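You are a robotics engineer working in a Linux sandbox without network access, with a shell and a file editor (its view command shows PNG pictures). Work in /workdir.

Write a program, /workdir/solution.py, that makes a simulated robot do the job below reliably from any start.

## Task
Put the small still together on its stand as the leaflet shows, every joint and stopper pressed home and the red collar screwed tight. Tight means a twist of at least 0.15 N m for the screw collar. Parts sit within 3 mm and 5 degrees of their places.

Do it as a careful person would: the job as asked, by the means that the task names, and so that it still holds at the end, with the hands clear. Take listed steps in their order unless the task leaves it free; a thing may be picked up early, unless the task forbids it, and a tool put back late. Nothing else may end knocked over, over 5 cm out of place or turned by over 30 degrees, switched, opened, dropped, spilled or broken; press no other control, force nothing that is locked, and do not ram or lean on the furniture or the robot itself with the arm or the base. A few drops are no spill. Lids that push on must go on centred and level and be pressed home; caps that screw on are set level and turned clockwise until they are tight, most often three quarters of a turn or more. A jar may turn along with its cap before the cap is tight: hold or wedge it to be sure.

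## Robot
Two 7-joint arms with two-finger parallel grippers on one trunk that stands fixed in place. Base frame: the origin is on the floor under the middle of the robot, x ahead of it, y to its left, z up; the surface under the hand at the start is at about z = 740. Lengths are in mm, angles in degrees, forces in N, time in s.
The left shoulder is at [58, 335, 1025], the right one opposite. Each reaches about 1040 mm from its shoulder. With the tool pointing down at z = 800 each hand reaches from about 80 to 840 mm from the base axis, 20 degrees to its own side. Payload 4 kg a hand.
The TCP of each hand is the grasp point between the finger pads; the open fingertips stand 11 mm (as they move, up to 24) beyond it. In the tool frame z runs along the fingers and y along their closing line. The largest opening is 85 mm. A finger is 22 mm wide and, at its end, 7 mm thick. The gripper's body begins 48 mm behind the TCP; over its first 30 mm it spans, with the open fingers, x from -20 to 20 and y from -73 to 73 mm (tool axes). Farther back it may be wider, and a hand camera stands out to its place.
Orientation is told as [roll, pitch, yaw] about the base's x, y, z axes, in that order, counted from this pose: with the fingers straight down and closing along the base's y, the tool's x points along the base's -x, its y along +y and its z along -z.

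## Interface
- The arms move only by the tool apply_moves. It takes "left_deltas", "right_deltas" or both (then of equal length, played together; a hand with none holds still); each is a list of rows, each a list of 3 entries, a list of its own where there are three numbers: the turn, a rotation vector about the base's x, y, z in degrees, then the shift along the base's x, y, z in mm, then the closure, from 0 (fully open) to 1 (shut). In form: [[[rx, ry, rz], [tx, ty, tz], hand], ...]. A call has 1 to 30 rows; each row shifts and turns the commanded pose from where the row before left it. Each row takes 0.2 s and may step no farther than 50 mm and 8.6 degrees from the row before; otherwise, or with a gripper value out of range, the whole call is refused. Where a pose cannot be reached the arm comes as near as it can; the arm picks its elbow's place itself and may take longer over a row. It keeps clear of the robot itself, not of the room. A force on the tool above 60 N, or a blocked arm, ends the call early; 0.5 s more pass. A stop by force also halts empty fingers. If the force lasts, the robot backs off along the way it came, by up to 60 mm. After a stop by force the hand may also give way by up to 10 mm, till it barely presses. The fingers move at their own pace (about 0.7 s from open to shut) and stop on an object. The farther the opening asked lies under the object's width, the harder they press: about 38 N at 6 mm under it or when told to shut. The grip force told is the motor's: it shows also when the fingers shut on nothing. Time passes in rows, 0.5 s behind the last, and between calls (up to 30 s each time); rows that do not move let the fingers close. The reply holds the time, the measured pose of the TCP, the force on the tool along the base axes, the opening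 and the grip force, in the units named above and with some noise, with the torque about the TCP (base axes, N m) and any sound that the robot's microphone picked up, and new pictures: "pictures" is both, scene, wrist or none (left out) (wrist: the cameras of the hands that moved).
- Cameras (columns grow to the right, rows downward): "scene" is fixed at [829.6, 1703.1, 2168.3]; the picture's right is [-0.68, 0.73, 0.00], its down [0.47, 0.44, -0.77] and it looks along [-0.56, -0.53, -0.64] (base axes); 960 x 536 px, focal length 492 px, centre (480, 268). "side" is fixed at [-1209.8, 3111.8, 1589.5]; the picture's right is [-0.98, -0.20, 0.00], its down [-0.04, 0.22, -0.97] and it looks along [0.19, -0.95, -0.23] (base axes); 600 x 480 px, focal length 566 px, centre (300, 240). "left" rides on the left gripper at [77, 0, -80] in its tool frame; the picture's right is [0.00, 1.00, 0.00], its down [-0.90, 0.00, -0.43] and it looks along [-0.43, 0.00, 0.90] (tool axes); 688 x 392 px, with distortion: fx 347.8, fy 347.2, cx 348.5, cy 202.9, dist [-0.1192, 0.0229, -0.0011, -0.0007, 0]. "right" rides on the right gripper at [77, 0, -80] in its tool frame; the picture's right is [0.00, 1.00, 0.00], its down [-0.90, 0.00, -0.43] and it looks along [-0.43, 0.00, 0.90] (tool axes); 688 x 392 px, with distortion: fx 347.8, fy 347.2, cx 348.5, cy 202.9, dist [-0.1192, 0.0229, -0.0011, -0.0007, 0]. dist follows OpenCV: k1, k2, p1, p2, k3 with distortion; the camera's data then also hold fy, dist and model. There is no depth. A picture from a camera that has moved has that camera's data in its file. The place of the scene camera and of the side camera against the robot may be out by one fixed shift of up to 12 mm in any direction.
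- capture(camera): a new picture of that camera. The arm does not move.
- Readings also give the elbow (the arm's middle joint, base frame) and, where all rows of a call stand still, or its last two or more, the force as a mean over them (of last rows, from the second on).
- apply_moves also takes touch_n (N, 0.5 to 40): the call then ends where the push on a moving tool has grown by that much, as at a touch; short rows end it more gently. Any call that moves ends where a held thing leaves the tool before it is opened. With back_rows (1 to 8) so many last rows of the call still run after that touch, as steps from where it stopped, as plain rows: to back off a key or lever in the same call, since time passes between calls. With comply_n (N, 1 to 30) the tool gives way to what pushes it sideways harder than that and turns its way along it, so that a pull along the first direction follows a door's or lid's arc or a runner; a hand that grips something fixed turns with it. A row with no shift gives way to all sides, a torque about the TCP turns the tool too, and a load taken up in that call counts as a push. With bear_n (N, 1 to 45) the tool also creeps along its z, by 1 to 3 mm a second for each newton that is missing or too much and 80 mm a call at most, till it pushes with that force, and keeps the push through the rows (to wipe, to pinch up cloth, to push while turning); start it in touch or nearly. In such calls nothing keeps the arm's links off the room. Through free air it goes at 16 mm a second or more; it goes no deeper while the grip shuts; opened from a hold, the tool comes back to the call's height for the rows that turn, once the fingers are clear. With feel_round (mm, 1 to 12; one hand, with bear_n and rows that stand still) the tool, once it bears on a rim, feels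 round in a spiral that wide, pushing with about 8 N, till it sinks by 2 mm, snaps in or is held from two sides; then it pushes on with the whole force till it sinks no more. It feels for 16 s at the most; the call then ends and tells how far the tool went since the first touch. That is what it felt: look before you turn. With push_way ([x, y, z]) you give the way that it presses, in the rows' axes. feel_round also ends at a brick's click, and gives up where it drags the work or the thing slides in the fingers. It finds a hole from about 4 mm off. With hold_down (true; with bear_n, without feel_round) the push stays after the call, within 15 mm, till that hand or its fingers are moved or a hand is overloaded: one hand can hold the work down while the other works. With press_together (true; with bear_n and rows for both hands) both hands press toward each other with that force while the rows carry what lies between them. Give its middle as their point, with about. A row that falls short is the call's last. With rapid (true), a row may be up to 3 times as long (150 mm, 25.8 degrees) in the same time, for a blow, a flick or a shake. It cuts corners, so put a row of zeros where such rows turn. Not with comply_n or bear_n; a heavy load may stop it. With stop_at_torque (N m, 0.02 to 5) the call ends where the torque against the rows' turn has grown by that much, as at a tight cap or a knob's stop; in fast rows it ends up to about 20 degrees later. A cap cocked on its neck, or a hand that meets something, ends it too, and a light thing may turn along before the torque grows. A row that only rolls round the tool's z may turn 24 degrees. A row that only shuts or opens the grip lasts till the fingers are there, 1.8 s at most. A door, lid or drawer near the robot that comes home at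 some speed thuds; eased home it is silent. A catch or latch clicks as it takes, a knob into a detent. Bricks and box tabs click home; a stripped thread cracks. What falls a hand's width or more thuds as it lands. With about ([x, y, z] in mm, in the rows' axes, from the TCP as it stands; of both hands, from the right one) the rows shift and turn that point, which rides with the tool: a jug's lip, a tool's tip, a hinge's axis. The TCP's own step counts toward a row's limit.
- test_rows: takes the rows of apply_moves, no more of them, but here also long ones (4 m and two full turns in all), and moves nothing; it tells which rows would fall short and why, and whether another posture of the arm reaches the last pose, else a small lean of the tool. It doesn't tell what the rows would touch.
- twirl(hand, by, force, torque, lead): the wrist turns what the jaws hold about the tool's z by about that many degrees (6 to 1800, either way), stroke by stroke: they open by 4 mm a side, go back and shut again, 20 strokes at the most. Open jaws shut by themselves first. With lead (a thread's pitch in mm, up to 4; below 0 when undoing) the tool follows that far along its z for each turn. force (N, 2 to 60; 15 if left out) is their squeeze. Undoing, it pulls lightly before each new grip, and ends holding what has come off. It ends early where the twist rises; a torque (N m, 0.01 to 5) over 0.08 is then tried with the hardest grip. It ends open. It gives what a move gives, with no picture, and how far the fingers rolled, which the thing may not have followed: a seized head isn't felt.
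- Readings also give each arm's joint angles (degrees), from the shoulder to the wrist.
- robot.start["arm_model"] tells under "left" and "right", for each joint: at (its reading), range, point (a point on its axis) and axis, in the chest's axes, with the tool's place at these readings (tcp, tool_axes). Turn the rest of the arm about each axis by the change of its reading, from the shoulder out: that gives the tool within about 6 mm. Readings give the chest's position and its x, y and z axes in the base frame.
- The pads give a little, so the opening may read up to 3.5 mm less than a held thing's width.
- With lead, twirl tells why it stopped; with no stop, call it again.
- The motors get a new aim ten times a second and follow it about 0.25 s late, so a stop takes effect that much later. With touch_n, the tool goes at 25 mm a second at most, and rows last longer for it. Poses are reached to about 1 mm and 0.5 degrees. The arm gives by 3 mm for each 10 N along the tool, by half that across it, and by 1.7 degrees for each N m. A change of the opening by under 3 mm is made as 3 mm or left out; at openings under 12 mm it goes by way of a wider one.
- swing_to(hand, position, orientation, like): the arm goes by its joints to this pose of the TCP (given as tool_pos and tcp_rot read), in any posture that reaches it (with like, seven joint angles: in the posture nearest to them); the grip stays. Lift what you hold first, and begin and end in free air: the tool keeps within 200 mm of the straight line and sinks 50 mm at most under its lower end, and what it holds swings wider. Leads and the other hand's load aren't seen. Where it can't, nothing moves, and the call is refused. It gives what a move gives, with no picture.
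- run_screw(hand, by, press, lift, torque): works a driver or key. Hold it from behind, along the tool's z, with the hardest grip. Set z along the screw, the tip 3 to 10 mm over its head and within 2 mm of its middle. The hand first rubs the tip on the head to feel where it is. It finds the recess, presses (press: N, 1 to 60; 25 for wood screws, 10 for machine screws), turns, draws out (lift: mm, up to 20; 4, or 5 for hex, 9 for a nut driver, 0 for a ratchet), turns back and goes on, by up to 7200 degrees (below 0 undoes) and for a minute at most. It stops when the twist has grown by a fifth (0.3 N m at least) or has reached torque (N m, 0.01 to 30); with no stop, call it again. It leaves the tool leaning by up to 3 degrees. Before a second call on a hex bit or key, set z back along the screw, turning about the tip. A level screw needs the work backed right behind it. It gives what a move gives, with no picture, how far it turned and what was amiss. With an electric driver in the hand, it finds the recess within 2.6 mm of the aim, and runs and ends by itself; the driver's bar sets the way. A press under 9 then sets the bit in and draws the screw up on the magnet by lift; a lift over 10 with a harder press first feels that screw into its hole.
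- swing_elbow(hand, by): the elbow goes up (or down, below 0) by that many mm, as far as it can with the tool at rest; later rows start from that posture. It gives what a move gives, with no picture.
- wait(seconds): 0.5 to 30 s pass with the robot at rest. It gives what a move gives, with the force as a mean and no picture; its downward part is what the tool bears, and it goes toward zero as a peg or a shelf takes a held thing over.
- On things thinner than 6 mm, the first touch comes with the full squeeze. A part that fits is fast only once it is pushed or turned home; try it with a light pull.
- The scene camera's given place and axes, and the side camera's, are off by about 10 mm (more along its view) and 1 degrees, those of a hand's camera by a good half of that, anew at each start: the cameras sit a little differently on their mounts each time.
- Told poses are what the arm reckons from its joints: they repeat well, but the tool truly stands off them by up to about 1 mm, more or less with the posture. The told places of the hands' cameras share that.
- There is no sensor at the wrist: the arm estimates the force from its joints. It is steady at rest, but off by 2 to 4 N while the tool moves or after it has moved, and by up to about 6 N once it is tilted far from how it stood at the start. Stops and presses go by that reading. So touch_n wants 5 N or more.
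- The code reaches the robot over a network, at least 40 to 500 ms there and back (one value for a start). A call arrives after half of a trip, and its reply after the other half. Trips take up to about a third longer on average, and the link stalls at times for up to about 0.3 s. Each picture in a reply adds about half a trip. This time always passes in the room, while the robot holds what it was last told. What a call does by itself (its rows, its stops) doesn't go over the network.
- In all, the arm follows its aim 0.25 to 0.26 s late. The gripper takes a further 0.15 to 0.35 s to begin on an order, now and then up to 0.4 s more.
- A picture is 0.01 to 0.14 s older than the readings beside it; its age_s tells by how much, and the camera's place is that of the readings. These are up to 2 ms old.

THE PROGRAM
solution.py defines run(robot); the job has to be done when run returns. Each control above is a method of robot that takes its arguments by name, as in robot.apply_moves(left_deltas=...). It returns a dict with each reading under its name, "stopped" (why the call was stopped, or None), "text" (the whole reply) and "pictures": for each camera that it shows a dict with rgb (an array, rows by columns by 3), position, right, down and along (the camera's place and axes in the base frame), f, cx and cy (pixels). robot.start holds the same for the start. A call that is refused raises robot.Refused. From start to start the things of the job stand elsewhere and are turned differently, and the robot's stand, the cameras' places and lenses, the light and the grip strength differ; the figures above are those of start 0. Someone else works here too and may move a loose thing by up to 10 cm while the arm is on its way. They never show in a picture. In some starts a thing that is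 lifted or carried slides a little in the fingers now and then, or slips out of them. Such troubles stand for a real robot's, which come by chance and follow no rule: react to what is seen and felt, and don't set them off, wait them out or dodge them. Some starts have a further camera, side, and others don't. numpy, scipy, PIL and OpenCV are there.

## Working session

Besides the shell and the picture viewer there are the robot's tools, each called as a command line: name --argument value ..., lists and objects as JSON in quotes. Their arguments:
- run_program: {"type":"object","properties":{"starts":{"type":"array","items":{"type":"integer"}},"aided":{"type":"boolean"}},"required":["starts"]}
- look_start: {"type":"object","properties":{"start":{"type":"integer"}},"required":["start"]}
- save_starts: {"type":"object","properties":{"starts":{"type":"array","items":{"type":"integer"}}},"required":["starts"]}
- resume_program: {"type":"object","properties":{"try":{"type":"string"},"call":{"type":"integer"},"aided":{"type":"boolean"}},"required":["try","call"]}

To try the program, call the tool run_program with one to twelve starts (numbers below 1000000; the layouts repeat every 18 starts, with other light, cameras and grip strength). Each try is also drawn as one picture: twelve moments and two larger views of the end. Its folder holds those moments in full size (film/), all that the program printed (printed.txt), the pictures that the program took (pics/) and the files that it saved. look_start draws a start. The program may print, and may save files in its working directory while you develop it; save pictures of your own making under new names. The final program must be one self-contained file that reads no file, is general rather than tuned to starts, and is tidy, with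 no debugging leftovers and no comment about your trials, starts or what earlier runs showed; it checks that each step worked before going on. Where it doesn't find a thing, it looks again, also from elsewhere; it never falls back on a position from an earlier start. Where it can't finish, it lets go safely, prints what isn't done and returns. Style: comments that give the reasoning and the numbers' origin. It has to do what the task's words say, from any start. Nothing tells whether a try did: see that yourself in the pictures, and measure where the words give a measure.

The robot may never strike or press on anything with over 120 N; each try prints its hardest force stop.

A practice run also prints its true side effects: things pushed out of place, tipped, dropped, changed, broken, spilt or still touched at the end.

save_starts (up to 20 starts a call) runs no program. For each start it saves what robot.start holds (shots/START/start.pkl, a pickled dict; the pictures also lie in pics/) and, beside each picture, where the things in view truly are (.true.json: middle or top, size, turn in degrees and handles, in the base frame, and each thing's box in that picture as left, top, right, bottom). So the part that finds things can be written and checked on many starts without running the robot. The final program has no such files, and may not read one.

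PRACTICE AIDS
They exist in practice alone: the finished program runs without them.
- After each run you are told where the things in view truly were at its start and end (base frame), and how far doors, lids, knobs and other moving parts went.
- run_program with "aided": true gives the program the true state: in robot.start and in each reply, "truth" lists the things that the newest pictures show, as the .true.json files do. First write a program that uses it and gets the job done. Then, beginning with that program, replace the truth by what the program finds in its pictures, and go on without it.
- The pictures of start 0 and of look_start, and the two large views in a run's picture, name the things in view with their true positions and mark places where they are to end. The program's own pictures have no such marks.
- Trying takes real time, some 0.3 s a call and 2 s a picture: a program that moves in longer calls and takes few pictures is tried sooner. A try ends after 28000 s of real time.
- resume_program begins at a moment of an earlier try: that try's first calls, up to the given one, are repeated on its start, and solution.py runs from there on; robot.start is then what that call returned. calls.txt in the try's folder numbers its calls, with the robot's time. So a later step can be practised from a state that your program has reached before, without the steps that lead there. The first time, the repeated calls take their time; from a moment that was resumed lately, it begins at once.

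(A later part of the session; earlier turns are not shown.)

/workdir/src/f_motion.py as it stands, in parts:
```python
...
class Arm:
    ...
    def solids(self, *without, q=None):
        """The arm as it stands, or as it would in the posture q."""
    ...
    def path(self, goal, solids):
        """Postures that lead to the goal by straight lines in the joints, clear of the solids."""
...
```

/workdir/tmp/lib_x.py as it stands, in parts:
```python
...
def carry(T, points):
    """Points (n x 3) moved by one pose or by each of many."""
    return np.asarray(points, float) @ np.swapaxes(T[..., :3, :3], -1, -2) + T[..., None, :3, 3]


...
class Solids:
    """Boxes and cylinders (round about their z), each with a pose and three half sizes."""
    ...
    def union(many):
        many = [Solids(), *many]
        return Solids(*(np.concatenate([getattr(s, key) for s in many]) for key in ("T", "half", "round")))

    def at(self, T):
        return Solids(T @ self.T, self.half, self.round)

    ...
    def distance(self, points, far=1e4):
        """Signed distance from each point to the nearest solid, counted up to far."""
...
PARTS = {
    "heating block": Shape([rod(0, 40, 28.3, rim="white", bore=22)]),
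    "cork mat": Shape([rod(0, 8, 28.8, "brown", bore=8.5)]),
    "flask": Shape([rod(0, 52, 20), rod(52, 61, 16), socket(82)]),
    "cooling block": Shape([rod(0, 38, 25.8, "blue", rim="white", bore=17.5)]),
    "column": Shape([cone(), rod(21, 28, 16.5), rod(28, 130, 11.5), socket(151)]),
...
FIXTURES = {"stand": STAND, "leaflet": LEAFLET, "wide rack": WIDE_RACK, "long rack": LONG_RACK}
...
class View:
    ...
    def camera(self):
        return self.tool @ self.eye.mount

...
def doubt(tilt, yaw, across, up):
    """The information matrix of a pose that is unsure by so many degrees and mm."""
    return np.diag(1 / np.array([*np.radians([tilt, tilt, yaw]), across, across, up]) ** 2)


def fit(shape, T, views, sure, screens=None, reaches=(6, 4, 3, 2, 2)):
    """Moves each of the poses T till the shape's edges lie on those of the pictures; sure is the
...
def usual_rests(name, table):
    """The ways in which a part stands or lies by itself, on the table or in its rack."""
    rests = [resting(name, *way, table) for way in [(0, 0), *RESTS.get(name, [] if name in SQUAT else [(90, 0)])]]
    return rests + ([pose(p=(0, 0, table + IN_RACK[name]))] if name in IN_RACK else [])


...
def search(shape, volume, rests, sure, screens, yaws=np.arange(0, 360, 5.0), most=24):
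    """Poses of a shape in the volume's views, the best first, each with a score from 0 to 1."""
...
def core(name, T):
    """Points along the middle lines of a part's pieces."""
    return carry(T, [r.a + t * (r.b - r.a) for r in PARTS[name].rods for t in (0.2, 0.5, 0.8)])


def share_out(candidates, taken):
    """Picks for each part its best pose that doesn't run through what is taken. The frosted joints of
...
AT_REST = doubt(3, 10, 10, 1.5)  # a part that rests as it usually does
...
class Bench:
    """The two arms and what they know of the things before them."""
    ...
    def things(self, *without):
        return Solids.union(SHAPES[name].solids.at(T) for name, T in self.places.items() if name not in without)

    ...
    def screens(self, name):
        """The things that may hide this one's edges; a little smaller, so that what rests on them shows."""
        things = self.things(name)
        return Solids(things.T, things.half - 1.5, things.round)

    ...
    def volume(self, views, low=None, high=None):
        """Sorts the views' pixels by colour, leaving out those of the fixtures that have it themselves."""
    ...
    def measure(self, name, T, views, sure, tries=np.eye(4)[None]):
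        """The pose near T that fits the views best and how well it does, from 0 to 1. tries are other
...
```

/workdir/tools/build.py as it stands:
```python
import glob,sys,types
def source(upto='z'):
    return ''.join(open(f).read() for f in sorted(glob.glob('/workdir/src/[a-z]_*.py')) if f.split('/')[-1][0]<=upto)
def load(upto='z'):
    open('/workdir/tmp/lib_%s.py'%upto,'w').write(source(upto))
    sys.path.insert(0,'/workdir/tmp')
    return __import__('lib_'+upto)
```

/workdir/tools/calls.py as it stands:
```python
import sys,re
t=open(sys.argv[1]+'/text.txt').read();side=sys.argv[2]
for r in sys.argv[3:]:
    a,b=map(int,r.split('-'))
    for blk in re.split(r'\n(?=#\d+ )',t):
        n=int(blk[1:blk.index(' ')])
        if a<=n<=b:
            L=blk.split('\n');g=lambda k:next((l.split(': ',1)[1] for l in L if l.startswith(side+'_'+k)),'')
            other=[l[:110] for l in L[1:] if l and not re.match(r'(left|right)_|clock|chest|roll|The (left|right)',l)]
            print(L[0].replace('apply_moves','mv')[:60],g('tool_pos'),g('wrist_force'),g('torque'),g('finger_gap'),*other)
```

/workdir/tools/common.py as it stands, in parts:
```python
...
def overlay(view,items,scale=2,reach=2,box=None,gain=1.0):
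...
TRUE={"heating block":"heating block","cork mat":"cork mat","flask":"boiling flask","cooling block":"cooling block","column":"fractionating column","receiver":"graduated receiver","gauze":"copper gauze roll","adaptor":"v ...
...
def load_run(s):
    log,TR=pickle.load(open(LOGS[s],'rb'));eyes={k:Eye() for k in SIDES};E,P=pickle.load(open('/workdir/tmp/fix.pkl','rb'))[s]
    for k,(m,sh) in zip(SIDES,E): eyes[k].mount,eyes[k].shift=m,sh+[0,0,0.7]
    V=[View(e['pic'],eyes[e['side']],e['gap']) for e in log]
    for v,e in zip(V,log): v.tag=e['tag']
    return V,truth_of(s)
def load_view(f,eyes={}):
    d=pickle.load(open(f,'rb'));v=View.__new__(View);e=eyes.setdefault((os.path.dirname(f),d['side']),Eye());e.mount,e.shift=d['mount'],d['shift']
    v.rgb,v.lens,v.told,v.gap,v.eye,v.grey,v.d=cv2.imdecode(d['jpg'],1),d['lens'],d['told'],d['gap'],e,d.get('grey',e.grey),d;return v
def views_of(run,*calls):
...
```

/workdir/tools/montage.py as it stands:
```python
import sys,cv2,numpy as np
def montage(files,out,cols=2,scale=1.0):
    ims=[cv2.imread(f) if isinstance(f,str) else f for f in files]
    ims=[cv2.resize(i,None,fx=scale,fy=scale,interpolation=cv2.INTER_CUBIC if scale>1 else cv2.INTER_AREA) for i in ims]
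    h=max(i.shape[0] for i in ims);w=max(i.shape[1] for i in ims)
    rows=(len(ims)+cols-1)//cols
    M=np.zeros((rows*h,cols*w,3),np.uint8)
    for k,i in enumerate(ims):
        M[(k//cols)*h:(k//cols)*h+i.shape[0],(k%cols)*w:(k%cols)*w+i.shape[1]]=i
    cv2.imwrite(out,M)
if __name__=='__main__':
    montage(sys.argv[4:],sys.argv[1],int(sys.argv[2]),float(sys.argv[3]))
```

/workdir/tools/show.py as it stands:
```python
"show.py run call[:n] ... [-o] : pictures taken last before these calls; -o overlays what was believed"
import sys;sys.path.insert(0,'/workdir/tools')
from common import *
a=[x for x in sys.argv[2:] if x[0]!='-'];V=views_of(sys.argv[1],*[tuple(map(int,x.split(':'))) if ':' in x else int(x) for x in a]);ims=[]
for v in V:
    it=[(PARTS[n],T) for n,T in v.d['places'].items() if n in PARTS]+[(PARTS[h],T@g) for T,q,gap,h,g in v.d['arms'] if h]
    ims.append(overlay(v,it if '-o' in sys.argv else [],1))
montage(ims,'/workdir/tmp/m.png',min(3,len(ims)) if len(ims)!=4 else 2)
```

View /workdir/tmp/m.png

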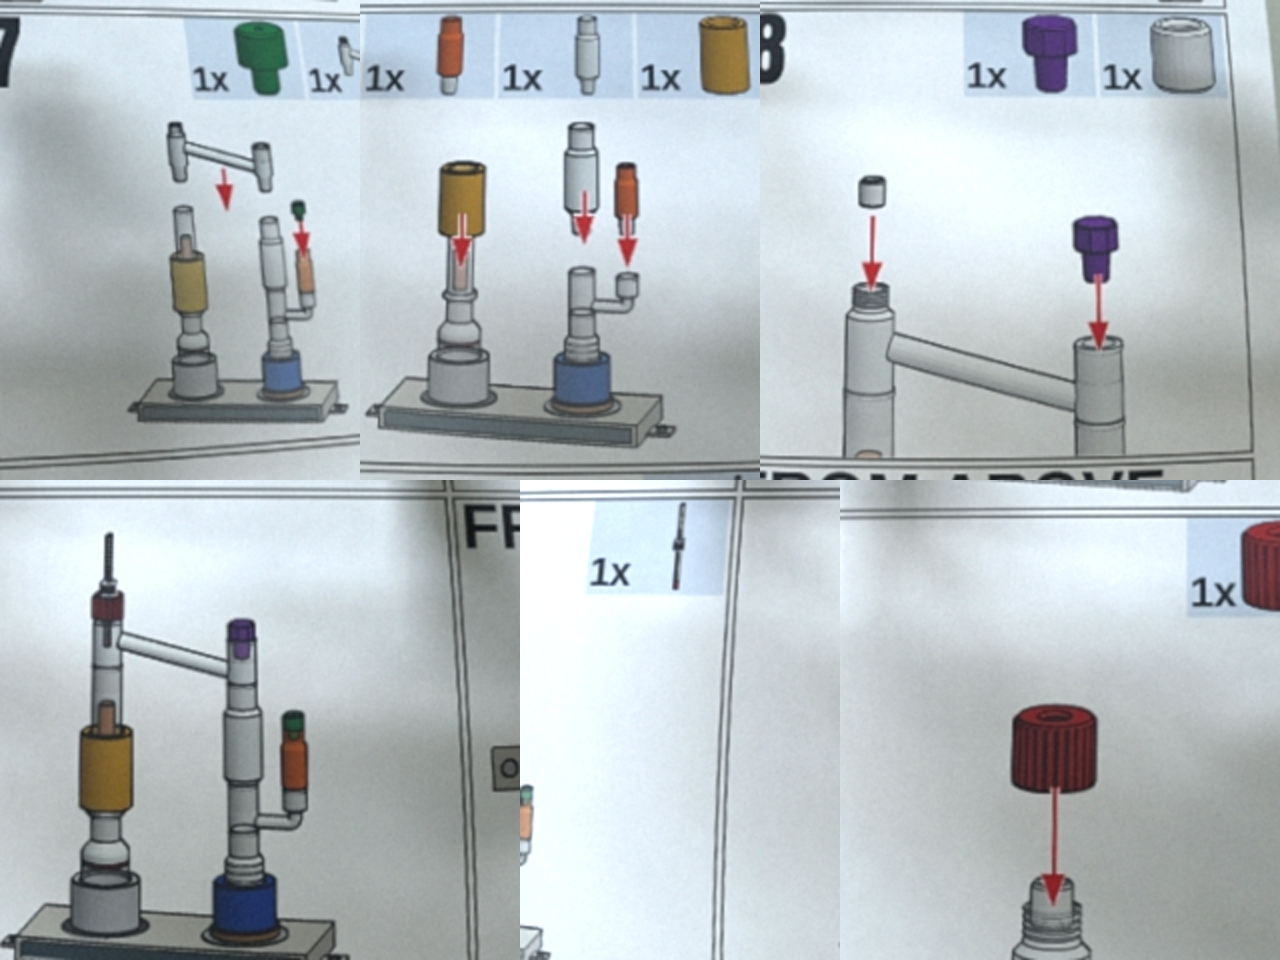

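```bash
cd /workdir; python tools/calls.py runs/009_start12 right 496-498 520-527 | cut -c1-260; python tools/calls.py runs/009_start13 right 440-442 | cut -c1-260; python tools/calls.py runs/009_start8 left 310-315 | cut -c1-260; grep -A14 '^#527 ' runs/009_start12/text.txt | cut -c1-250; tail -3 runs/009_start12/calls.txt | cut -c1-400; python tools/calls.py runs/009_start12 left 510-511| cut -c1-260;
```

```text
#496 swing_to {'hand': 'right', 'position': [398.01537280041 [397.6, -199.2, 771.3] [-1.1, -0.4, 1.6] [-0.3, 0.19, -0.02] 36.4
#497 capture {'camera': 'right'}     taken
#498 mv {'touch_n': 10} [405.1, -213.4, 767.9] [-1.8, -4.1, 1.7] [-0.05, 0.1, 0.39] 36.4 right joints allow a turn about the tool's z of: [220.0, -190.0] stopped in row 5 (right hand): the force on the tool changed by as much as was asked; the commanded pose n
#520 mv {} [613.9, -476.7, 767.9] [-2.7, 0.4, 1.0] [-0.08, -0.45, 0.03] 23.9 right joints allow a turn about the tool's z of: [220.0, -180.0]
#521 mv {} [614.0, -476.8, 818.4] [-1.2, -1.2, -0.8] [0.11, -0.12, -0.26] 23.9 right joints allow a turn about the tool's z of: [220.0, -180.0]
#522 swing_to {'hand': 'left', 'position': [421.137119073643 [613.9, -476.5, 817.7] [-0.9, -1.5, -0.4] [0.23, -0.11, -0.21] 23.9
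#523 swing_to {'hand': 'left', 'position': [413.175640378273 [613.8, -476.4, 817.6] [-0.8, -1.5, -0.6] [0.19, -0.1, -0.17] 23.9
#524 swing_to {'hand': 'left', 'position': [388.006457122020 [613.8, -476.5, 817.7] [-1.1, -1.5, -0.7] [0.19, -0.15, -0.14] 23.9
#525 swing_to {'hand': 'left', 'position': [339.601856154196 [613.8, -476.5, 817.9] [-0.2, -2.0, -0.4] [0.21, -0.02, -0.11] 23.9
#526 swing_to {'hand': 'right', 'position': [605.46800956681 [605.3, -480.1, 1037.5] [-0.8, -0.3, 0.7] [-0.11, -0.12, -0.27] 23.9
#527 swing_to {'hand': 'right', 'position': [791.32709470571 [791.2, -107.8, 1094.1] [0.0, -4.3, 0.5] [0.13, -0.04, 0.39] 23.9
#440 swing_to {'hand': 'right', 'position': [381.05809009379 [380.5, -40.2, 770.0] [1.9, -2.0, -2.9] [0.87, 0.2, 0.28] 36.8
#441 capture {'camera': 'right'}     taken
#442 mv {'touch_n': 10} [378.4, -34.1, 769.2] [0.1, -2.0, -1.8] [0.63, -0.2, -0.13] 36.8 right joints allow a turn about the tool's z of: [170.0, -230.0] stopped in row 4 (right hand): the force on the tool changed by as much as was asked; the commanded pose n
#310 mv {} [798.8, 362.3, 772.6] [-0.7, 0.2, 1.3] [-0.05, -0.17, -0.2] 23.5 left joints allow a turn about the tool's z of: [300.0, -80.0]
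#311 mv {} [798.4, 362.3, 821.8] [-0.2, 0.3, -1.9] [0.16, -0.24, -0.2] 23.5 left joints allow a turn about the tool's z of: [300.0, -60.0]
#312 swing_to {'hand': 'right', 'position': [517.20134271897 [798.5, 362.3, 821.8] [-0.5, 0.1, -1.4] [0.08, -0.3, -0.09] 23.5
#313 swing_to {'hand': 'right', 'position': [444.72640189845 [798.4, 362.3, 821.8] [-0.5, 0.1, -1.0] [0.01, -0.3, -0.14] 23.5
#314 swing_to {'hand': 'right', 'position': [339.66223355900 [798.4, 362.3, 821.8] [-0.9, 0.4, -1.0] [-0.07, -0.32, -0.13] 23.5
#315 swing_to {'hand': 'left', 'position': [697.554121021759 [743.4, 345.5, 864.0] [-0.5, -0.1, 0.0] [0.09, -0.31, -0.04] 8.8 stopped (left hand): the held thing left the tool; the commanded pose is now the measured one
#527 swing_to {'hand': 'right', 'position': [791.3270947057122, -107.96986287553563, 1094.1721314625543], 'orientation': [-28.20023386154441, 40.964958169733045, 171.73290432920064], 'like': [11.762384483211182, 34.26693866069219, 1.8342587984885117,
clock: 1070.8
left_tool_pos: [339.2, 370.9, 1099.8]
left_tcp_rot: [-0.1, 0.0, 179.8]
left_wrist_force: [1.1, 1.5, -2.6]
left_torque: [-0.02, 0.24, -0.04]
left_finger_gap: 36.0
left_grip_force: 25.0
left_joint angles: [-102.0, 12.5, -106.7, 99.0, 12.1, 84.8, -5.9]
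left_elbow: [29.0, 411.0, 1437.0]
right_tool_pos: [791.2, -107.8, 1094.1]
right_tcp_rot: [-28.0, 41.1, 172.2]
right_wrist_force: [0.0, -4.3, 0.5]
right_torque: [0.13, -0.04, 0.39]
right_finger_gap: 23.9
525 1065.3 s swing_to
526 1067.2 s swing_to
527 1070.8 s swing_to
#510 mv {'touch_n': 10} [372.9, 108.1, 806.6] [0.5, -0.1, -2.1] [0.12, 0.14, 0.03] 55.6 left joints allow a turn about the tool's z of: [250.0, -220.0]
#511 mv {} [373.3, 108.0, 808.2] [2.4, 0.6, 0.6] [0.12, 0.09, -0.02] 36.4 left joints allow a turn about the tool's z of: [250.0, -220.0]
```

```bash
cd /workdir; python - <<'E'
import sys;sys.path.insert(0,'tools')
from common import *
V=views_of('009_start12',497)+views_of('009_start13',441)+views_of('009_start13',593)
ims=[v.rgb[...,::-1] for v in V]
ims.append(cv2.resize(cv2.imread('runs/009_start12/film/11_1071s.png')[150:346,60:404],(688,392),interpolation=cv2.INTER_CUBIC))
montage(ims,'tmp/m.png',2)
for v in V[:2]:
    T=v.d['arms'][1][0];print(T[:3],v.d['places']['stand'][:3,3])
E
```

```text
[[   0.13   -0.86    0.49  398.19]
 [  -0.22   -0.5    -0.83 -199.42]
 [   0.97   -0.     -0.26  771.14]] [594.51 -37.61 739.83]
[[ -0.13   0.87  -0.49 380.95]
 [  0.22   0.5    0.84 -39.64]
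 [  0.97  -0.    -0.26 770.14]] [543.48 -87.34 739.17]
```

View /workdir/tmp/m.png

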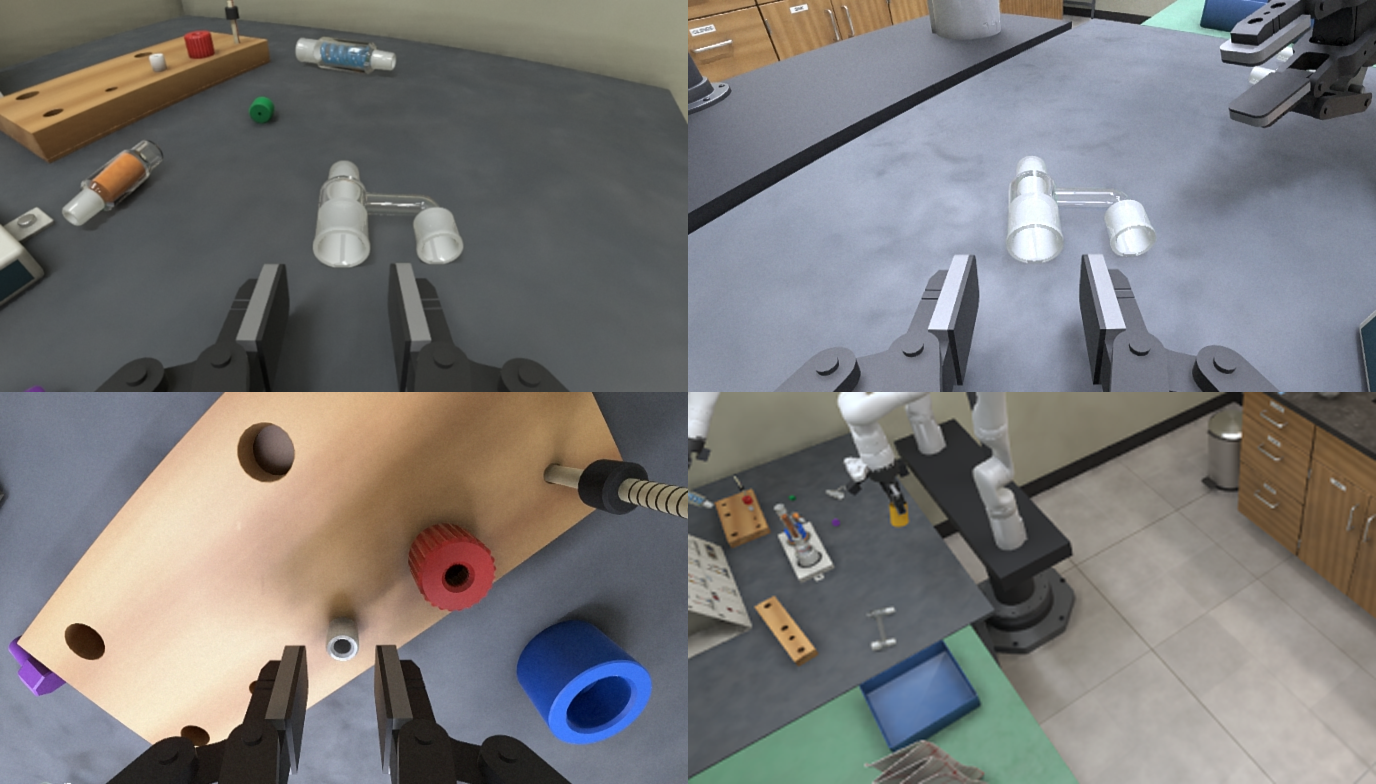

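```bash
cd /workdir; python tools/calls.py runs/009_start13 right 149-154 209-213 430-433 | sed 's/right joints allow.*0\]//' | cut -c1-200; python tools/calls.py runs/009_start13 left 78-84 276-280| sed 's/left joints allow.*0\]//'| cut -c1-200; grep -A22 '^#151 ' runs/009_start13/text.txt | grep -v '^left\|^right_j\|^right_e' | cut -c1-400;  grep -A22 '^#442 ' runs/009_start13/text.txt | grep 'stopped'; sed -n '149,154p;441,443p' runs/009_start13/calls.txt
```

```text
#149 mv {} [544.2, -146.7, 807.4] [-0.8, -1.0, 0.2] [-0.12, -0.27, -0.06] 57.1 
#150 mv {} [543.8, -147.8, 799.2] [-0.7, 0.1, 0.2] [-0.21, -0.22, -0.03] 57.1 
#151 mv {'touch_n': 6} [544.2, -147.9, 783.0] [-1.1, -1.1, 0.9] [0.11, -0.3, 0.2] 57.1  stopped in row 20 (right hand): the force on the tool changed by as much as was asked; the commanded pose now 
#152 mv {} [544.3, -147.9, 783.0] [-1.0, -1.3, 2.8] [0.11, -0.23, 0.2] 57.1 
#153 mv {} [544.3, -147.8, 782.9] [-1.4, -1.4, 4.7] [0.11, -0.17, 0.22] 57.1 
#154 mv {} [544.4, -147.8, 782.9] [-1.9, -1.7, 6.6] [0.09, -0.14, 0.23] 57.1 
#209 mv {} [543.7, -28.1, 859.7] [-1.4, 0.0, -0.4] [-0.1, -0.19, 0.04] 39.6 
#210 mv {'touch_n': 6} [543.5, -27.8, 831.6] [0.1, -0.4, 2.4] [-0.18, 0.2, 0.19] 39.6 
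#211 mv {'touch_n': 6} [544.2, -27.3, 831.6] [-1.3, -1.4, 7.6] [-0.21, 0.28, 0.19] 39.6 
#212 mv {} [544.2, -27.3, 831.6] [-1.5, -0.6, 8.7] [-0.22, 0.3, 0.18] 39.6 
#213 mv {} [544.2, -27.3, 831.6] [-1.9, -1.0, 10.2] [-0.22, 0.34, 0.19] 39.6 
#430 mv {} [349.2, 14.2, 773.4] [-0.8, -1.4, -0.2] [-0.05, -0.1, -0.03] 24.0 
#431 mv {} [349.3, 13.1, 772.1] [-0.4, -0.9, -0.3] [-0.03, 0.05, 0.04] 24.0 
#432 mv {'touch_n': 5} [349.3, 13.8, 767.6] [0.1, -1.0, 0.0] [-0.01, 0.14, -0.02] 24.0  stopped in row 13 (right hand): the force on the tool changed by as much as was asked; the commanded pose now 
#433 mv {} [349.4, 13.9, 767.6] [0.3, -0.7, -0.6] [0.0, 0.13, -0.03] 36.8 
#78 mv {} [544.0, -25.7, 822.4] [-0.6, -0.4, -2.1] [-0.04, 0.09, -0.08] 56.4 
#79 mv {} [543.9, -26.7, 814.5] [-0.9, 0.2, -1.3] [-0.11, -0.01, 0.09] 56.4 
#80 mv {'touch_n': 6} [545.0, -27.3, 809.1] [-0.6, 0.1, 0.0] [-0.03, 0.0, 0.1] 56.4  stopped in row 12 (left hand): the force on the tool changed by as much as was asked; the commanded pose now l
#81 mv {} [544.3, -26.1, 808.4] [0.0, -0.1, -1.8] [-0.05, 0.02, 0.06] 56.4 
#82 mv {} [544.2, -26.0, 807.6] [-0.3, 0.1, -0.3] [0.02, 0.1, 0.04] 56.4 
#83 mv {} [544.1, -26.3, 807.1] [-0.3, 1.5, 1.2] [0.1, 0.1, 0.07] 56.4 
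#84 mv {} [543.6, -26.1, 806.5] [-0.7, 0.8, 1.1] [0.09, 0.09, 0.1] 56.4 
#276 mv {} [544.6, -17.8, 949.0] [1.1, -0.9, -2.8] [-0.27, 0.12, -0.08] 24.4 
#277 mv {} [544.7, -17.8, 942.1] [0.9, -1.0, -1.9] [-0.21, 0.04, -0.03] 24.4 
#278 mv {'touch_n': 6} [545.1, -17.4, 918.4] [0.6, 0.6, 3.4] [-0.12, 0.23, -0.02] 24.4 
#279 mv {} [545.2, -17.4, 918.4] [0.3, 1.0, 5.0] [-0.12, 0.25, -0.02] 24.4 
#280 mv {} [545.1, -17.3, 918.3] [0.4, 1.0, 6.2] [-0.15, 0.27, -0.02] 24.4 
#151 apply_moves {'touch_n': 6}
clock: 284.2
right_tool_pos: [544.2, -147.9, 783.0]
right_tcp_rot: [0.6, -1.5, -74.9]
right_wrist_force: [-1.1, -1.1, 0.9]
right_torque: [0.11, -0.3, 0.2]
right_finger_gap: 57.1
right_grip_force: 40.6
right joints allow a turn about the tool's z of: [240.0, -140.0]
chest position: [0.1, 0.0, 1024.6]
chest axes: [[1.0, 0.0, 0.0], [0.0, 1.0, 0.0], [0.0, 0.0, 1.0]]
stopped in row 20 (right hand): the force on the tool changed by as much as was asked; the commanded pose now lies on the row's line, as far along as the tool got
#152 apply_moves {}
stopped in row 4 (right hand): the force on the tool changed by as much as was asked; the commanded pose now lies on the row's line, as far along as the tool got
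149 278.4 s apply_moves
150 279.4 s apply_moves
151 284.2 s apply_moves
152 285.4 s apply_moves
153 286.5 s apply_moves
154 287.7 s apply_moves
441 829.8 s capture
442 831.2 s apply_moves
443 835.6 s apply_moves
```

```bash
cd /workdir; python - <<'E'
import sys;sys.path.insert(0,'tools')
from common import *
ims=[]
for c,n in ((461,'drying tube'),(463,'drying tube'),(475,'drying tube'),(494,'bridge'),(524,'bridge'),(593,'bush'),(587,'plug'),(603,'stopper')):
    v=views_of('009_start13',c)[0]
    T=v.d['places'].get(n)
    if T is None: T=[a[0]@a[4] for a in v.d['arms'] if a[3]==n][0]
    T2,ag,se=fit(PARTS[n],T[None],[v],doubt(2,6,5,1),None,(12,7,5,4,3,2,2))
    print(n,ag,se)
    ims.append(overlay(v,[(PARTS[n],T2[0])],3,box=(carry(T,[PARTS[n].middle])[0],85 if n=='bridge' else 45 if n[0]=='d' else 28,340)))
montage(ims,'tmp/m.png',4)
E
```

```text
Traceback (most recent call last):
  File "<stdin>", line 8, in <module>
  File "/workdir/tmp/lib_z.py", line 673, in fit
    hands = [Solids.union([hand_solids(v.gap).at(v.tool), v.other_arm, screens or Solids()]) for v in views]
                                                          ^^^^^^^^^^^
AttributeError: 'View' object has no attribute 'other_arm'
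```

View /workdir/tmp/m.png

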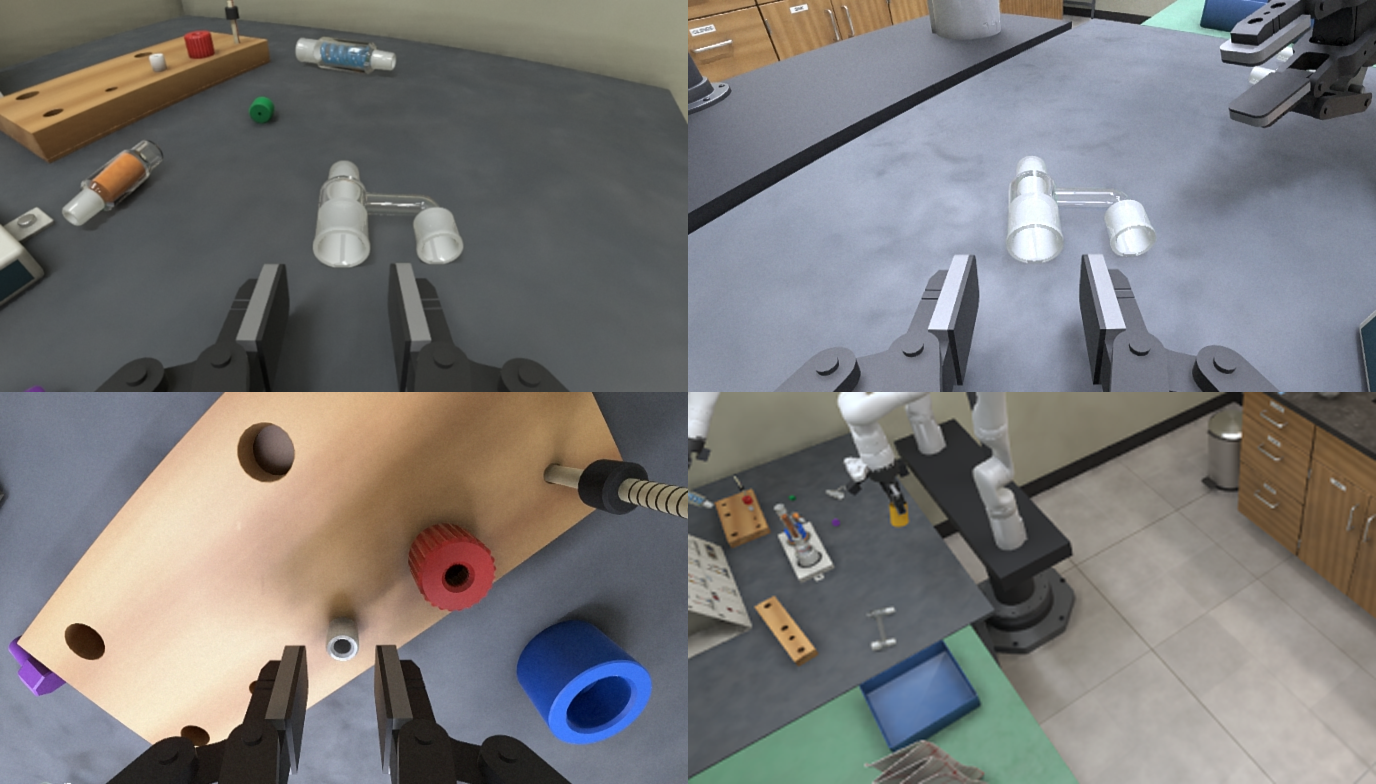

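```bash
cd /workdir; sed -i "s/e.grey),d;return v/e.grey),d;v.other_arm=Solids();return v/" tools/common.py; cat > tmp/ov.py <<'E'
import sys;sys.path.insert(0,'tools')
from common import *
ims=[]
for c,n in ((461,'drying tube'),(463,'drying tube'),(475,'drying tube'),(494,'bridge'),(524,'bridge'),(593,'bush'),(587,'plug'),(603,'stopper')):
    v=views_of('009_start13',c)[0]
    T=v.d['places'].get(n)
    if T is None: T=[a[0]@a[4] for a in v.d['arms'] if a[3]==n][0]
    T2,ag,se=fit(PARTS[n],T[None],[v],doubt(2,6,5,1),None,(12,7,5,4,3,2,2))
    print(n,ag,se)
    ims.append(overlay(v,[(PARTS[n],T2[0])],3,box=(carry(T,[PARTS[n].middle])[0],85 if n=='bridge' else 45 if n[0]=='d' else 28,340)))
montage(ims,'tmp/m.png',4)
E
python tmp/ov.py
```

```text
drying tube [[5.74 8.64]] [[14. 33.]]
drying tube [[3.37 4.1 ]] [[12. 33.]]
drying tube [[5.15 4.73]] [[17. 33.]]
bridge [[ 6.65 26.4  17.82]] [[25. 62. 30.]]
bridge [[12.61 27.48 18.7 ]] [[30. 59. 30.]]
bush [[11.49]] [[36.]]
plug [[0.   1.73]] [[ 8. 21.]]
stopper [[12.16 17.6 ]] [[17. 27.]]
```

View /workdir/tmp/m.png

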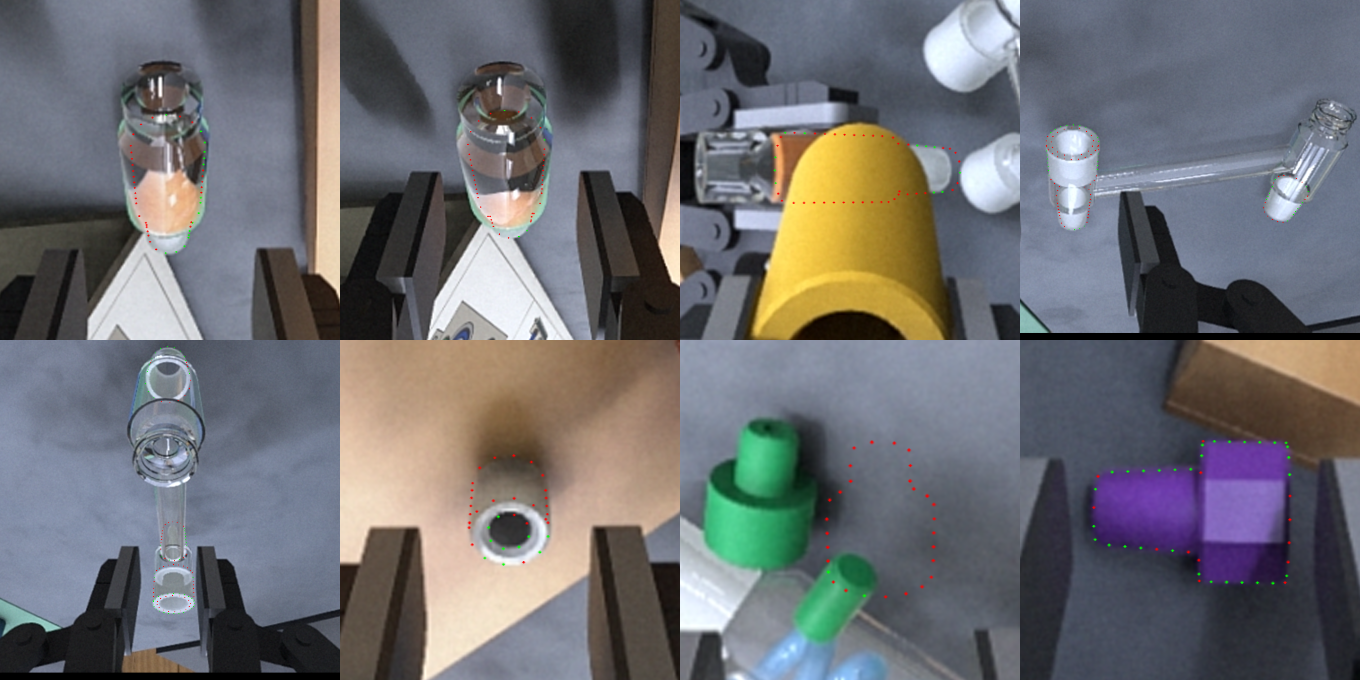

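```bash
cd /workdir; cat > tmp/sc.py <<'E'
import sys;sys.path.insert(0,'tools')
from common import *
P2=pickle.load(open('tmp/poses2.pkl','rb'))
for s in map(int,sys.argv[1:]):
    V,TR=load_run(s)
    for v in V: v.other_arm=Solids()
    V=[v for v in V if v.tag not in ('fingers','gap') and v.gap>80 and v.camera[2,3]>1100 and v.camera[2,2]<-0.97]
    b=Bench.__new__(Bench);b.places={k:T for k,T in dict(P2[s]).items() if k in FIXTURES and T is not None}
    vol=b.volume(V);out=[]
    cands=[(sc,n,T) for n in PARTS for sc,T in search(PARTS[n],vol,usual_rests(n,b.table),AT_REST,b.screens(n))]
    ch=share_out(cands,b.things('wide rack','long rack'))
    for n in PARTS:
        if n not in ch: out.append(n[:5]+' --');continue
        sc,T=ch[n];e=np.linalg.norm(carry(T,[PARTS[n].middle])[0]-TR[TRUE[n]]['centre'])
        taken=Solids.union([b.things('wide rack','long rack'),*(PARTS[m].solids.at(ch[m][1]) for m in ch)])
        f=max([c[0] for c in cands if c[1]==n and taken.distance(core(n,c[2])).min()>-2],default=0)
        out.append('%s %d/%d/%d%s'%(n[:5],100*sc,100*f,100*b.measure(n,T,V,doubt(.5,1,.5,.5))[1],' E%d'%e if e>4 else ''))
    print(s,len(V),'; '.join(out),flush=True)
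E
(timeout 550 python tmp/sc.py 0 1 2 3 4 5 6 > tmp/o1.txt 2>&1 & timeout 550 python tmp/sc.py 7 8 9 10 11 12 13 > tmp/o2.txt 2>&1; wait); cat tmp/o1.txt tmp/o2.txt
```

```text
Traceback (most recent call last):
  File "/workdir/tmp/sc.py", line 14, in <module>
    sc,T=ch[n];e=np.linalg.norm(carry(T,[PARTS[n].middle])[0]-TR[TRUE[n]]['centre'])
                                                              ~~^^^^^^^^^
KeyError: 'joint stopper'
7 12 heati 78/0/80; cork  71/0/72; flask 55/0/76; cooli 79/2/81; colum 74/0/76; recei 70/10/72; gauze 63/14/68; adapt 74/0/78; sleev 87/5/88; conde 56/0/73; dryin 79/0/81; bridg 74/0/76; plug 71/20/74; bush 64/23/69; stopp 58/11/69; colla 77/15/79; therm 62/14/82
8 12 heati 80/0/81; cork  71/0/73; flask 77/0/82; cooli 79/0/82; colum 72/0/78; recei 72/0/75; gauze 53/16/61; adapt 79/0/84; sleev 90/3/91; conde 57/2/69; dryin 78/0/78; bridg 67/0/71; plug 42/20/72; bush 57/33/62; stopp 69/0/73; colla 80/17/81; therm 71/10/81
9 12 heati 82/0/83; cork  74/16/76; flask 73/0/80; cooli 80/1/81; colum 72/0/78; recei 78/0/80; gauze 61/14/68; adapt 66/0/72; sleev 90/6/92; conde 57/0/69; dryin 73/0/72; bridg 71/0/70; plug 75/13/77; bush 72/17/76; stopp 75/3/77; colla 78/22/80; therm 67/5/81
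10 12 heati 75/8/76; cork  78/4/81; flask 69/21/77; cooli 79/0/80; colum 74/0/77; recei 70/0/73; gauze 58/8/62; adapt 62/23/75; sleev 80/8/81; conde 64/0/79; dryin 78/15/83; bridg 75/0/79; plug 81/29/86; bush 74/35/81; stopp 74/0/78; colla 80/22/81; therm 70/13/83
11 12 heati 79/0/80; cork  71/0/72; flask 70/17/75; cooli 83/1/84; colum 69/0/75; recei 73/9/75; gauze 57/13/62; adapt 71/0/75; sleev 88/5/90; conde 47/0/68; dryin 77/0/78; bridg 61/0/67; plug 72/24/80; bush 72/27/78; stopp 68/0/69; colla 83/44/85; therm 73/10/84
12 12 heati 79/6/80; cork  55/6/58; flask 70/0/74; cooli 81/1/82; colum 68/0/72; recei 74/18/75; gauze 58/0/62; adapt 78/0/84; sleev 87/5/89; conde 30/5/65; dryin 79/0/78; bridg 60/0/66; plug 80/3/86; bush 75/34/76; stopp 74/0/75; colla 80/28/81; therm 69/14/83
13 12 heati 70/12/71; cork  73/0/75; flask 65/20/76; cooli 80/1/84; colum 74/0/74; recei 69/21/74; gauze 66/12/68; adapt 74/10/78; sleev 85/16/87; conde 40/0/58; dryin 79/0/81; bridg 61/0/64; plug 72/16/76; bush 66/26/68; stopp 65/6/68; colla 83/27/85; therm 68/27/79
```

```bash
cd /workdir; sed -i "s/e=np.linalg.norm(carry(T,\[PARTS\[n\].middle\])\[0\]-TR\[TRUE\[n\]\]\['centre'\])/e=np.linalg.norm(carry(T,[PARTS[n].middle])[0]-TR[TRUE[n]]['centre']) if TRUE[n] in TR else 0/" tmp/sc.py; (timeout 550 python tmp/sc.py 0 1 2 3 > tmp/o1.txt 2>&1 & timeout 550 python tmp/sc.py 4 5 6 > tmp/o2.txt 2>&1; wait); cat tmp/o1.txt tmp/o2.txt
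```

```text
0 12 heati 85/0/86; cork  76/5/79; flask 71/14/77; cooli 79/3/80; colum 76/0/79; recei 76/0/78; gauze 65/17/73; adapt 40/5/52 E18; sleev 89/6/91; conde 46/0/68; dryin 71/0/72; bridg 72/0/75; plug 72/20/76; bush 64/30/68; stopp 72/3/75; colla 78/22/80; therm 72/13/83
1 12 heati 77/0/82; cork  64/5/66; flask 71/0/77; cooli 82/3/83; colum 69/0/73; recei 71/0/79; gauze 66/13/68; adapt 75/0/77; sleev 89/9/90; conde 49/0/73; dryin 77/0/79; bridg 51/0/59; plug 28/16/34 E5; bush 63/36/67; stopp 75/4/76; colla 80/17/82; therm 67/16/85
2 12 heati 83/14/85; cork  70/0/71; flask 73/12/78; cooli 75/1/75; colum 76/13/78; recei 74/18/76; gauze 67/9/72; adapt 71/16/74; sleev 86/3/88; conde 45/0/69; dryin 76/0/79; bridg 73/0/78; plug 65/14/68; bush 69/31/73; stopp 58/8/60; colla 80/17/82; therm 71/20/86
3 12 heati 67/10/68; cork  73/0/75; flask 65/17/77; cooli 80/1/82; colum 76/0/79; recei 70/20/71; gauze 77/0/79; adapt 77/0/84; sleev 84/13/84; conde 48/0/70; dryin 73/0/75; bridg 76/0/78; plug 80/7/84; bush 75/35/78; stopp 63/0/65; colla 85/21/86; therm 63/10/82
4 12 heati 84/0/85; cork  81/0/83; flask 34/0/66; cooli 87/3/87; colum 75/0/79; recei 75/0/77; gauze 54/21/62; adapt 70/0/74; sleev 89/0/92; conde 43/4/66; dryin 77/0/78; bridg 75/0/79; plug 74/24/83; bush 74/40/82; stopp 77/0/79; colla 86/11/87; therm 66/11/83
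5 12 heati 49/15/58 E78; cork  70/0/71; flask 65/16/72; cooli 81/1/82; colum 69/0/72; recei 73/21/74; gauze 56/12/60; adapt 76/0/79; sleev 85/6/87; conde 51/0/68; dryin 80/0/82; bridg 52/0/61; plug 79/23/83; bush 65/40/69; stopp 71/0/73; colla 81/18/82; therm 61/12/79
6 12 heati 83/0/84; cork  73/10/74; flask 77/0/84; cooli 80/1/82; colum 77/0/80; recei 70/11/72; gauze 61/21/69; adapt 67/0/73; sleev 89/5/91; conde 60/0/75; dryin 80/0/81; bridg 73/0/77; plug 63/14/76; bush 69/22/75; stopp 77/12/78; colla 84/18/85; therm 64/14/80
```

```bash
cd /workdir; python - <<'E'
import sys;sys.path.insert(0,'tools')
from common import *
for run in ('009_start13','009_start12','009_start8','008_start12'):
    last={}
    for f in sorted(glob.glob(f'runs/{run}/v*.pkl')):
        d=pickle.load(open(f,'rb'));c=int(f[-8:-4])
        held=[TRUE[a[3]] for a in d['arms'] if a[3]]
        for n,t in d['truth'].items():
            p=np.array(t['centre'])
            if n in last and np.linalg.norm(p-last[n][0])>3 and n not in held and last[n][0][2]<800 and c<420 and not last[n][2]: print(run,n,last[n][1],'->',c,last[n][0],p)
            last[n]=(p,c,n in held)
E
```

```text
009_start13 coil condenser 127 -> 140 [ 609. -202.  794.] [ 619. -117.  758.]
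009_start13 vent plug 127 -> 140 [642. -85. 749.] [635. -73. 749.]
009_start13 cooling block 240 -> 248 [ 499. -549.  759.] [ 519. -452.  759.]
009_start8 vent plug 125 -> 131 [ 402. -297.  757.] [ 450. -276.  749.]
008_start12 heating block 160 -> 168 [592.  16. 787.] [594.  19. 790.]
008_start12 heating block 174 -> 199 [594.  19. 790.] [595.  22. 782.]
```

```bash
cd /workdir; python tools/calls.py runs/009_start13 right 119-140 | sed 's/right joints allow.*0\]//' | sed "s/'position.*\[\([0-9]*\.[0-9],\)/[\1/" | cut -c1-170; python - <<'E'
import sys;sys.path.insert(0,'tools')
from common import *
v=views_of('009_start13',127)[0]
for n in ('condenser','cork mat','plug','stand'): print(n,v.d['places'][n][:3].round(1).tolist())
print(v.d['truth']['coil condenser'])
E
ls runs/009_start13/v01[1-4]*; python tools/show.py 009_start13 118 127 140 146 -o; sed -n '129,140p' runs/009_start13/calls.txt | tr '\n' ';'; ls runs/009_start13/film
```

```text
#119 mv {} [522.7, -114.9, 861.8] [-0.3, -0.1, 0.4] [0.17, -0.27, -0.15] 70.3 
#120 swing_to {'hand': 'right', [1.1, -0.2, -0.1] [0.26, 0.03, 0.06] 70.3
#121 swing_to {'hand': 'right', [525.2, -192.4, 878.7] [-0.4, -1.7, -0.2] [0.33, -0.07, -0.08] 70.3
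#122 swing_to {'hand': 'right', [0.3, 0.0, -0.6] [0.06, -0.04, -0.08] 70.3
#123 swing_to {'hand': 'right', [0.4, -2.2, -0.6] [0.28, 0.1, 0.02] 70.3
#124 swing_to {'hand': 'right', [0.4, -1.9, 0.5] [0.06, 0.06, -0.18] 70.3
#125 capture {'camera': 'right'}     taken
#126 mv {'touch_n': 10} [523.1, -431.5, 774.7] [-1.4, -0.6, 1.6] [-0.07, -0.28, 0.11] 70.3 
#127 capture {'camera': 'right'}     taken
#128 mv {'touch_n': 10} [523.7, -431.7, 760.6] [0.7, -0.2, 1.1] [-0.03, 0.27, 0.07] 70.3 
#129 mv {} [523.7, -431.7, 760.7] [0.6, -0.3, 1.6] [0.01, 0.27, 0.07] 57.1 
#130 mv {} [524.0, -431.2, 809.9] [-0.5, -0.6, -1.2] [-0.09, 0.04, -0.09] 57.1 
#131 swing_to {'hand': 'left', [524.1, -431.2, 810.1] [-0.1, 0.0, -1.5] [-0.02, 0.0, -0.1] 57.1
#132 swing_to {'hand': 'left', [524.1, -431.2, 810.1] [-0.4, -0.1, -1.5] [-0.05, 0.1, 0.02] 57.1
#133 swing_to {'hand': 'left', [0.1, 0.5, -0.1] [-0.04, -0.04, 0.03] 57.1
#134 swing_to {'hand': 'right', [0.4, -0.4, 0.9] [0.23, 0.04, 0.0] 57.1
#135 swing_to {'hand': 'right', [543.5, -148.5, 807.5] [-0.5, 0.3, 1.3] [-0.1, -0.02, 0.08] 57.1
#136 swing_to {'hand': 'left', [543.3, -148.7, 807.4] [-0.7, -0.2, 1.0] [-0.13, -0.03, 0.06] 57.1
#137 swing_to {'hand': 'left', [543.3, -148.5, 807.6] [-1.1, -0.3, 0.5] [0.01, -0.17, 0.04] 57.1
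#138 swing_to {'hand': 'left', [543.2, -148.5, 807.6] [-1.5, -0.8, -0.2] [0.04, -0.18, -0.01] 57.1
#139 swing_to {'hand': 'left', [543.3, -148.5, 807.6] [-1.8, -0.5, -1.0] [0.09, -0.18, 0.0] 57.1
#140 capture {'camera': 'left'}     taken
condenser [[0.4, -0.9, 0.0, 605.4], [0.9, 0.4, 0.0, -208.1], [-0.0, 0.0, 1.0, 739.2]]
cork mat [[-1.0, -0.1, 0.0, 523.9], [0.1, -1.0, -0.0, -430.8], [0.0, -0.0, 1.0, 739.2]]
plug [[0.0, 0.6, -0.8, 649.8], [-0.0, -0.8, -0.6, -77.6], [-1.0, 0.0, 0.0, 747.9]]
stand [[1.0, 0.0, 0.0, 543.5], [-0.0, 1.0, -0.0, -87.3], [-0.0, 0.0, 1.0, 739.2]]
{'name': 'coil condenser', 'centre': [609.0, -202.0, 794.0], 'size': [32.0, 46.0, 109.0], 'yaw': -24.0, 'tilt': 0, 'foot_top_z': [740.0, 849.0]}
runs/009_start13/v0118.pkl
runs/009_start13/v0125.pkl
runs/009_start13/v0127.pkl
runs/009_start13/v0140.pkl
runs/009_start13/v0146.pkl
129 233.0 s apply_moves;130 235.2 s apply_moves;131 238.1 s swing_to;132 240.9 s swing_to;133 243.5 s swing_to;134 245.9 s swing_to;135 248.1 s swing_to;136 251.8 s swing_to;137 255.0 s swing_to;138 258.2 s swing_to;139 261.4 s swing_to;140 261.5 s capture;00_0s.png
01_37s.png
02_74s.png
03_148s.png
04_206s.png
05_291s.png
06_404s.png
07_564s.png
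08_736s.png
09_905s.png
10_1070s.png
11_1193s.png
```

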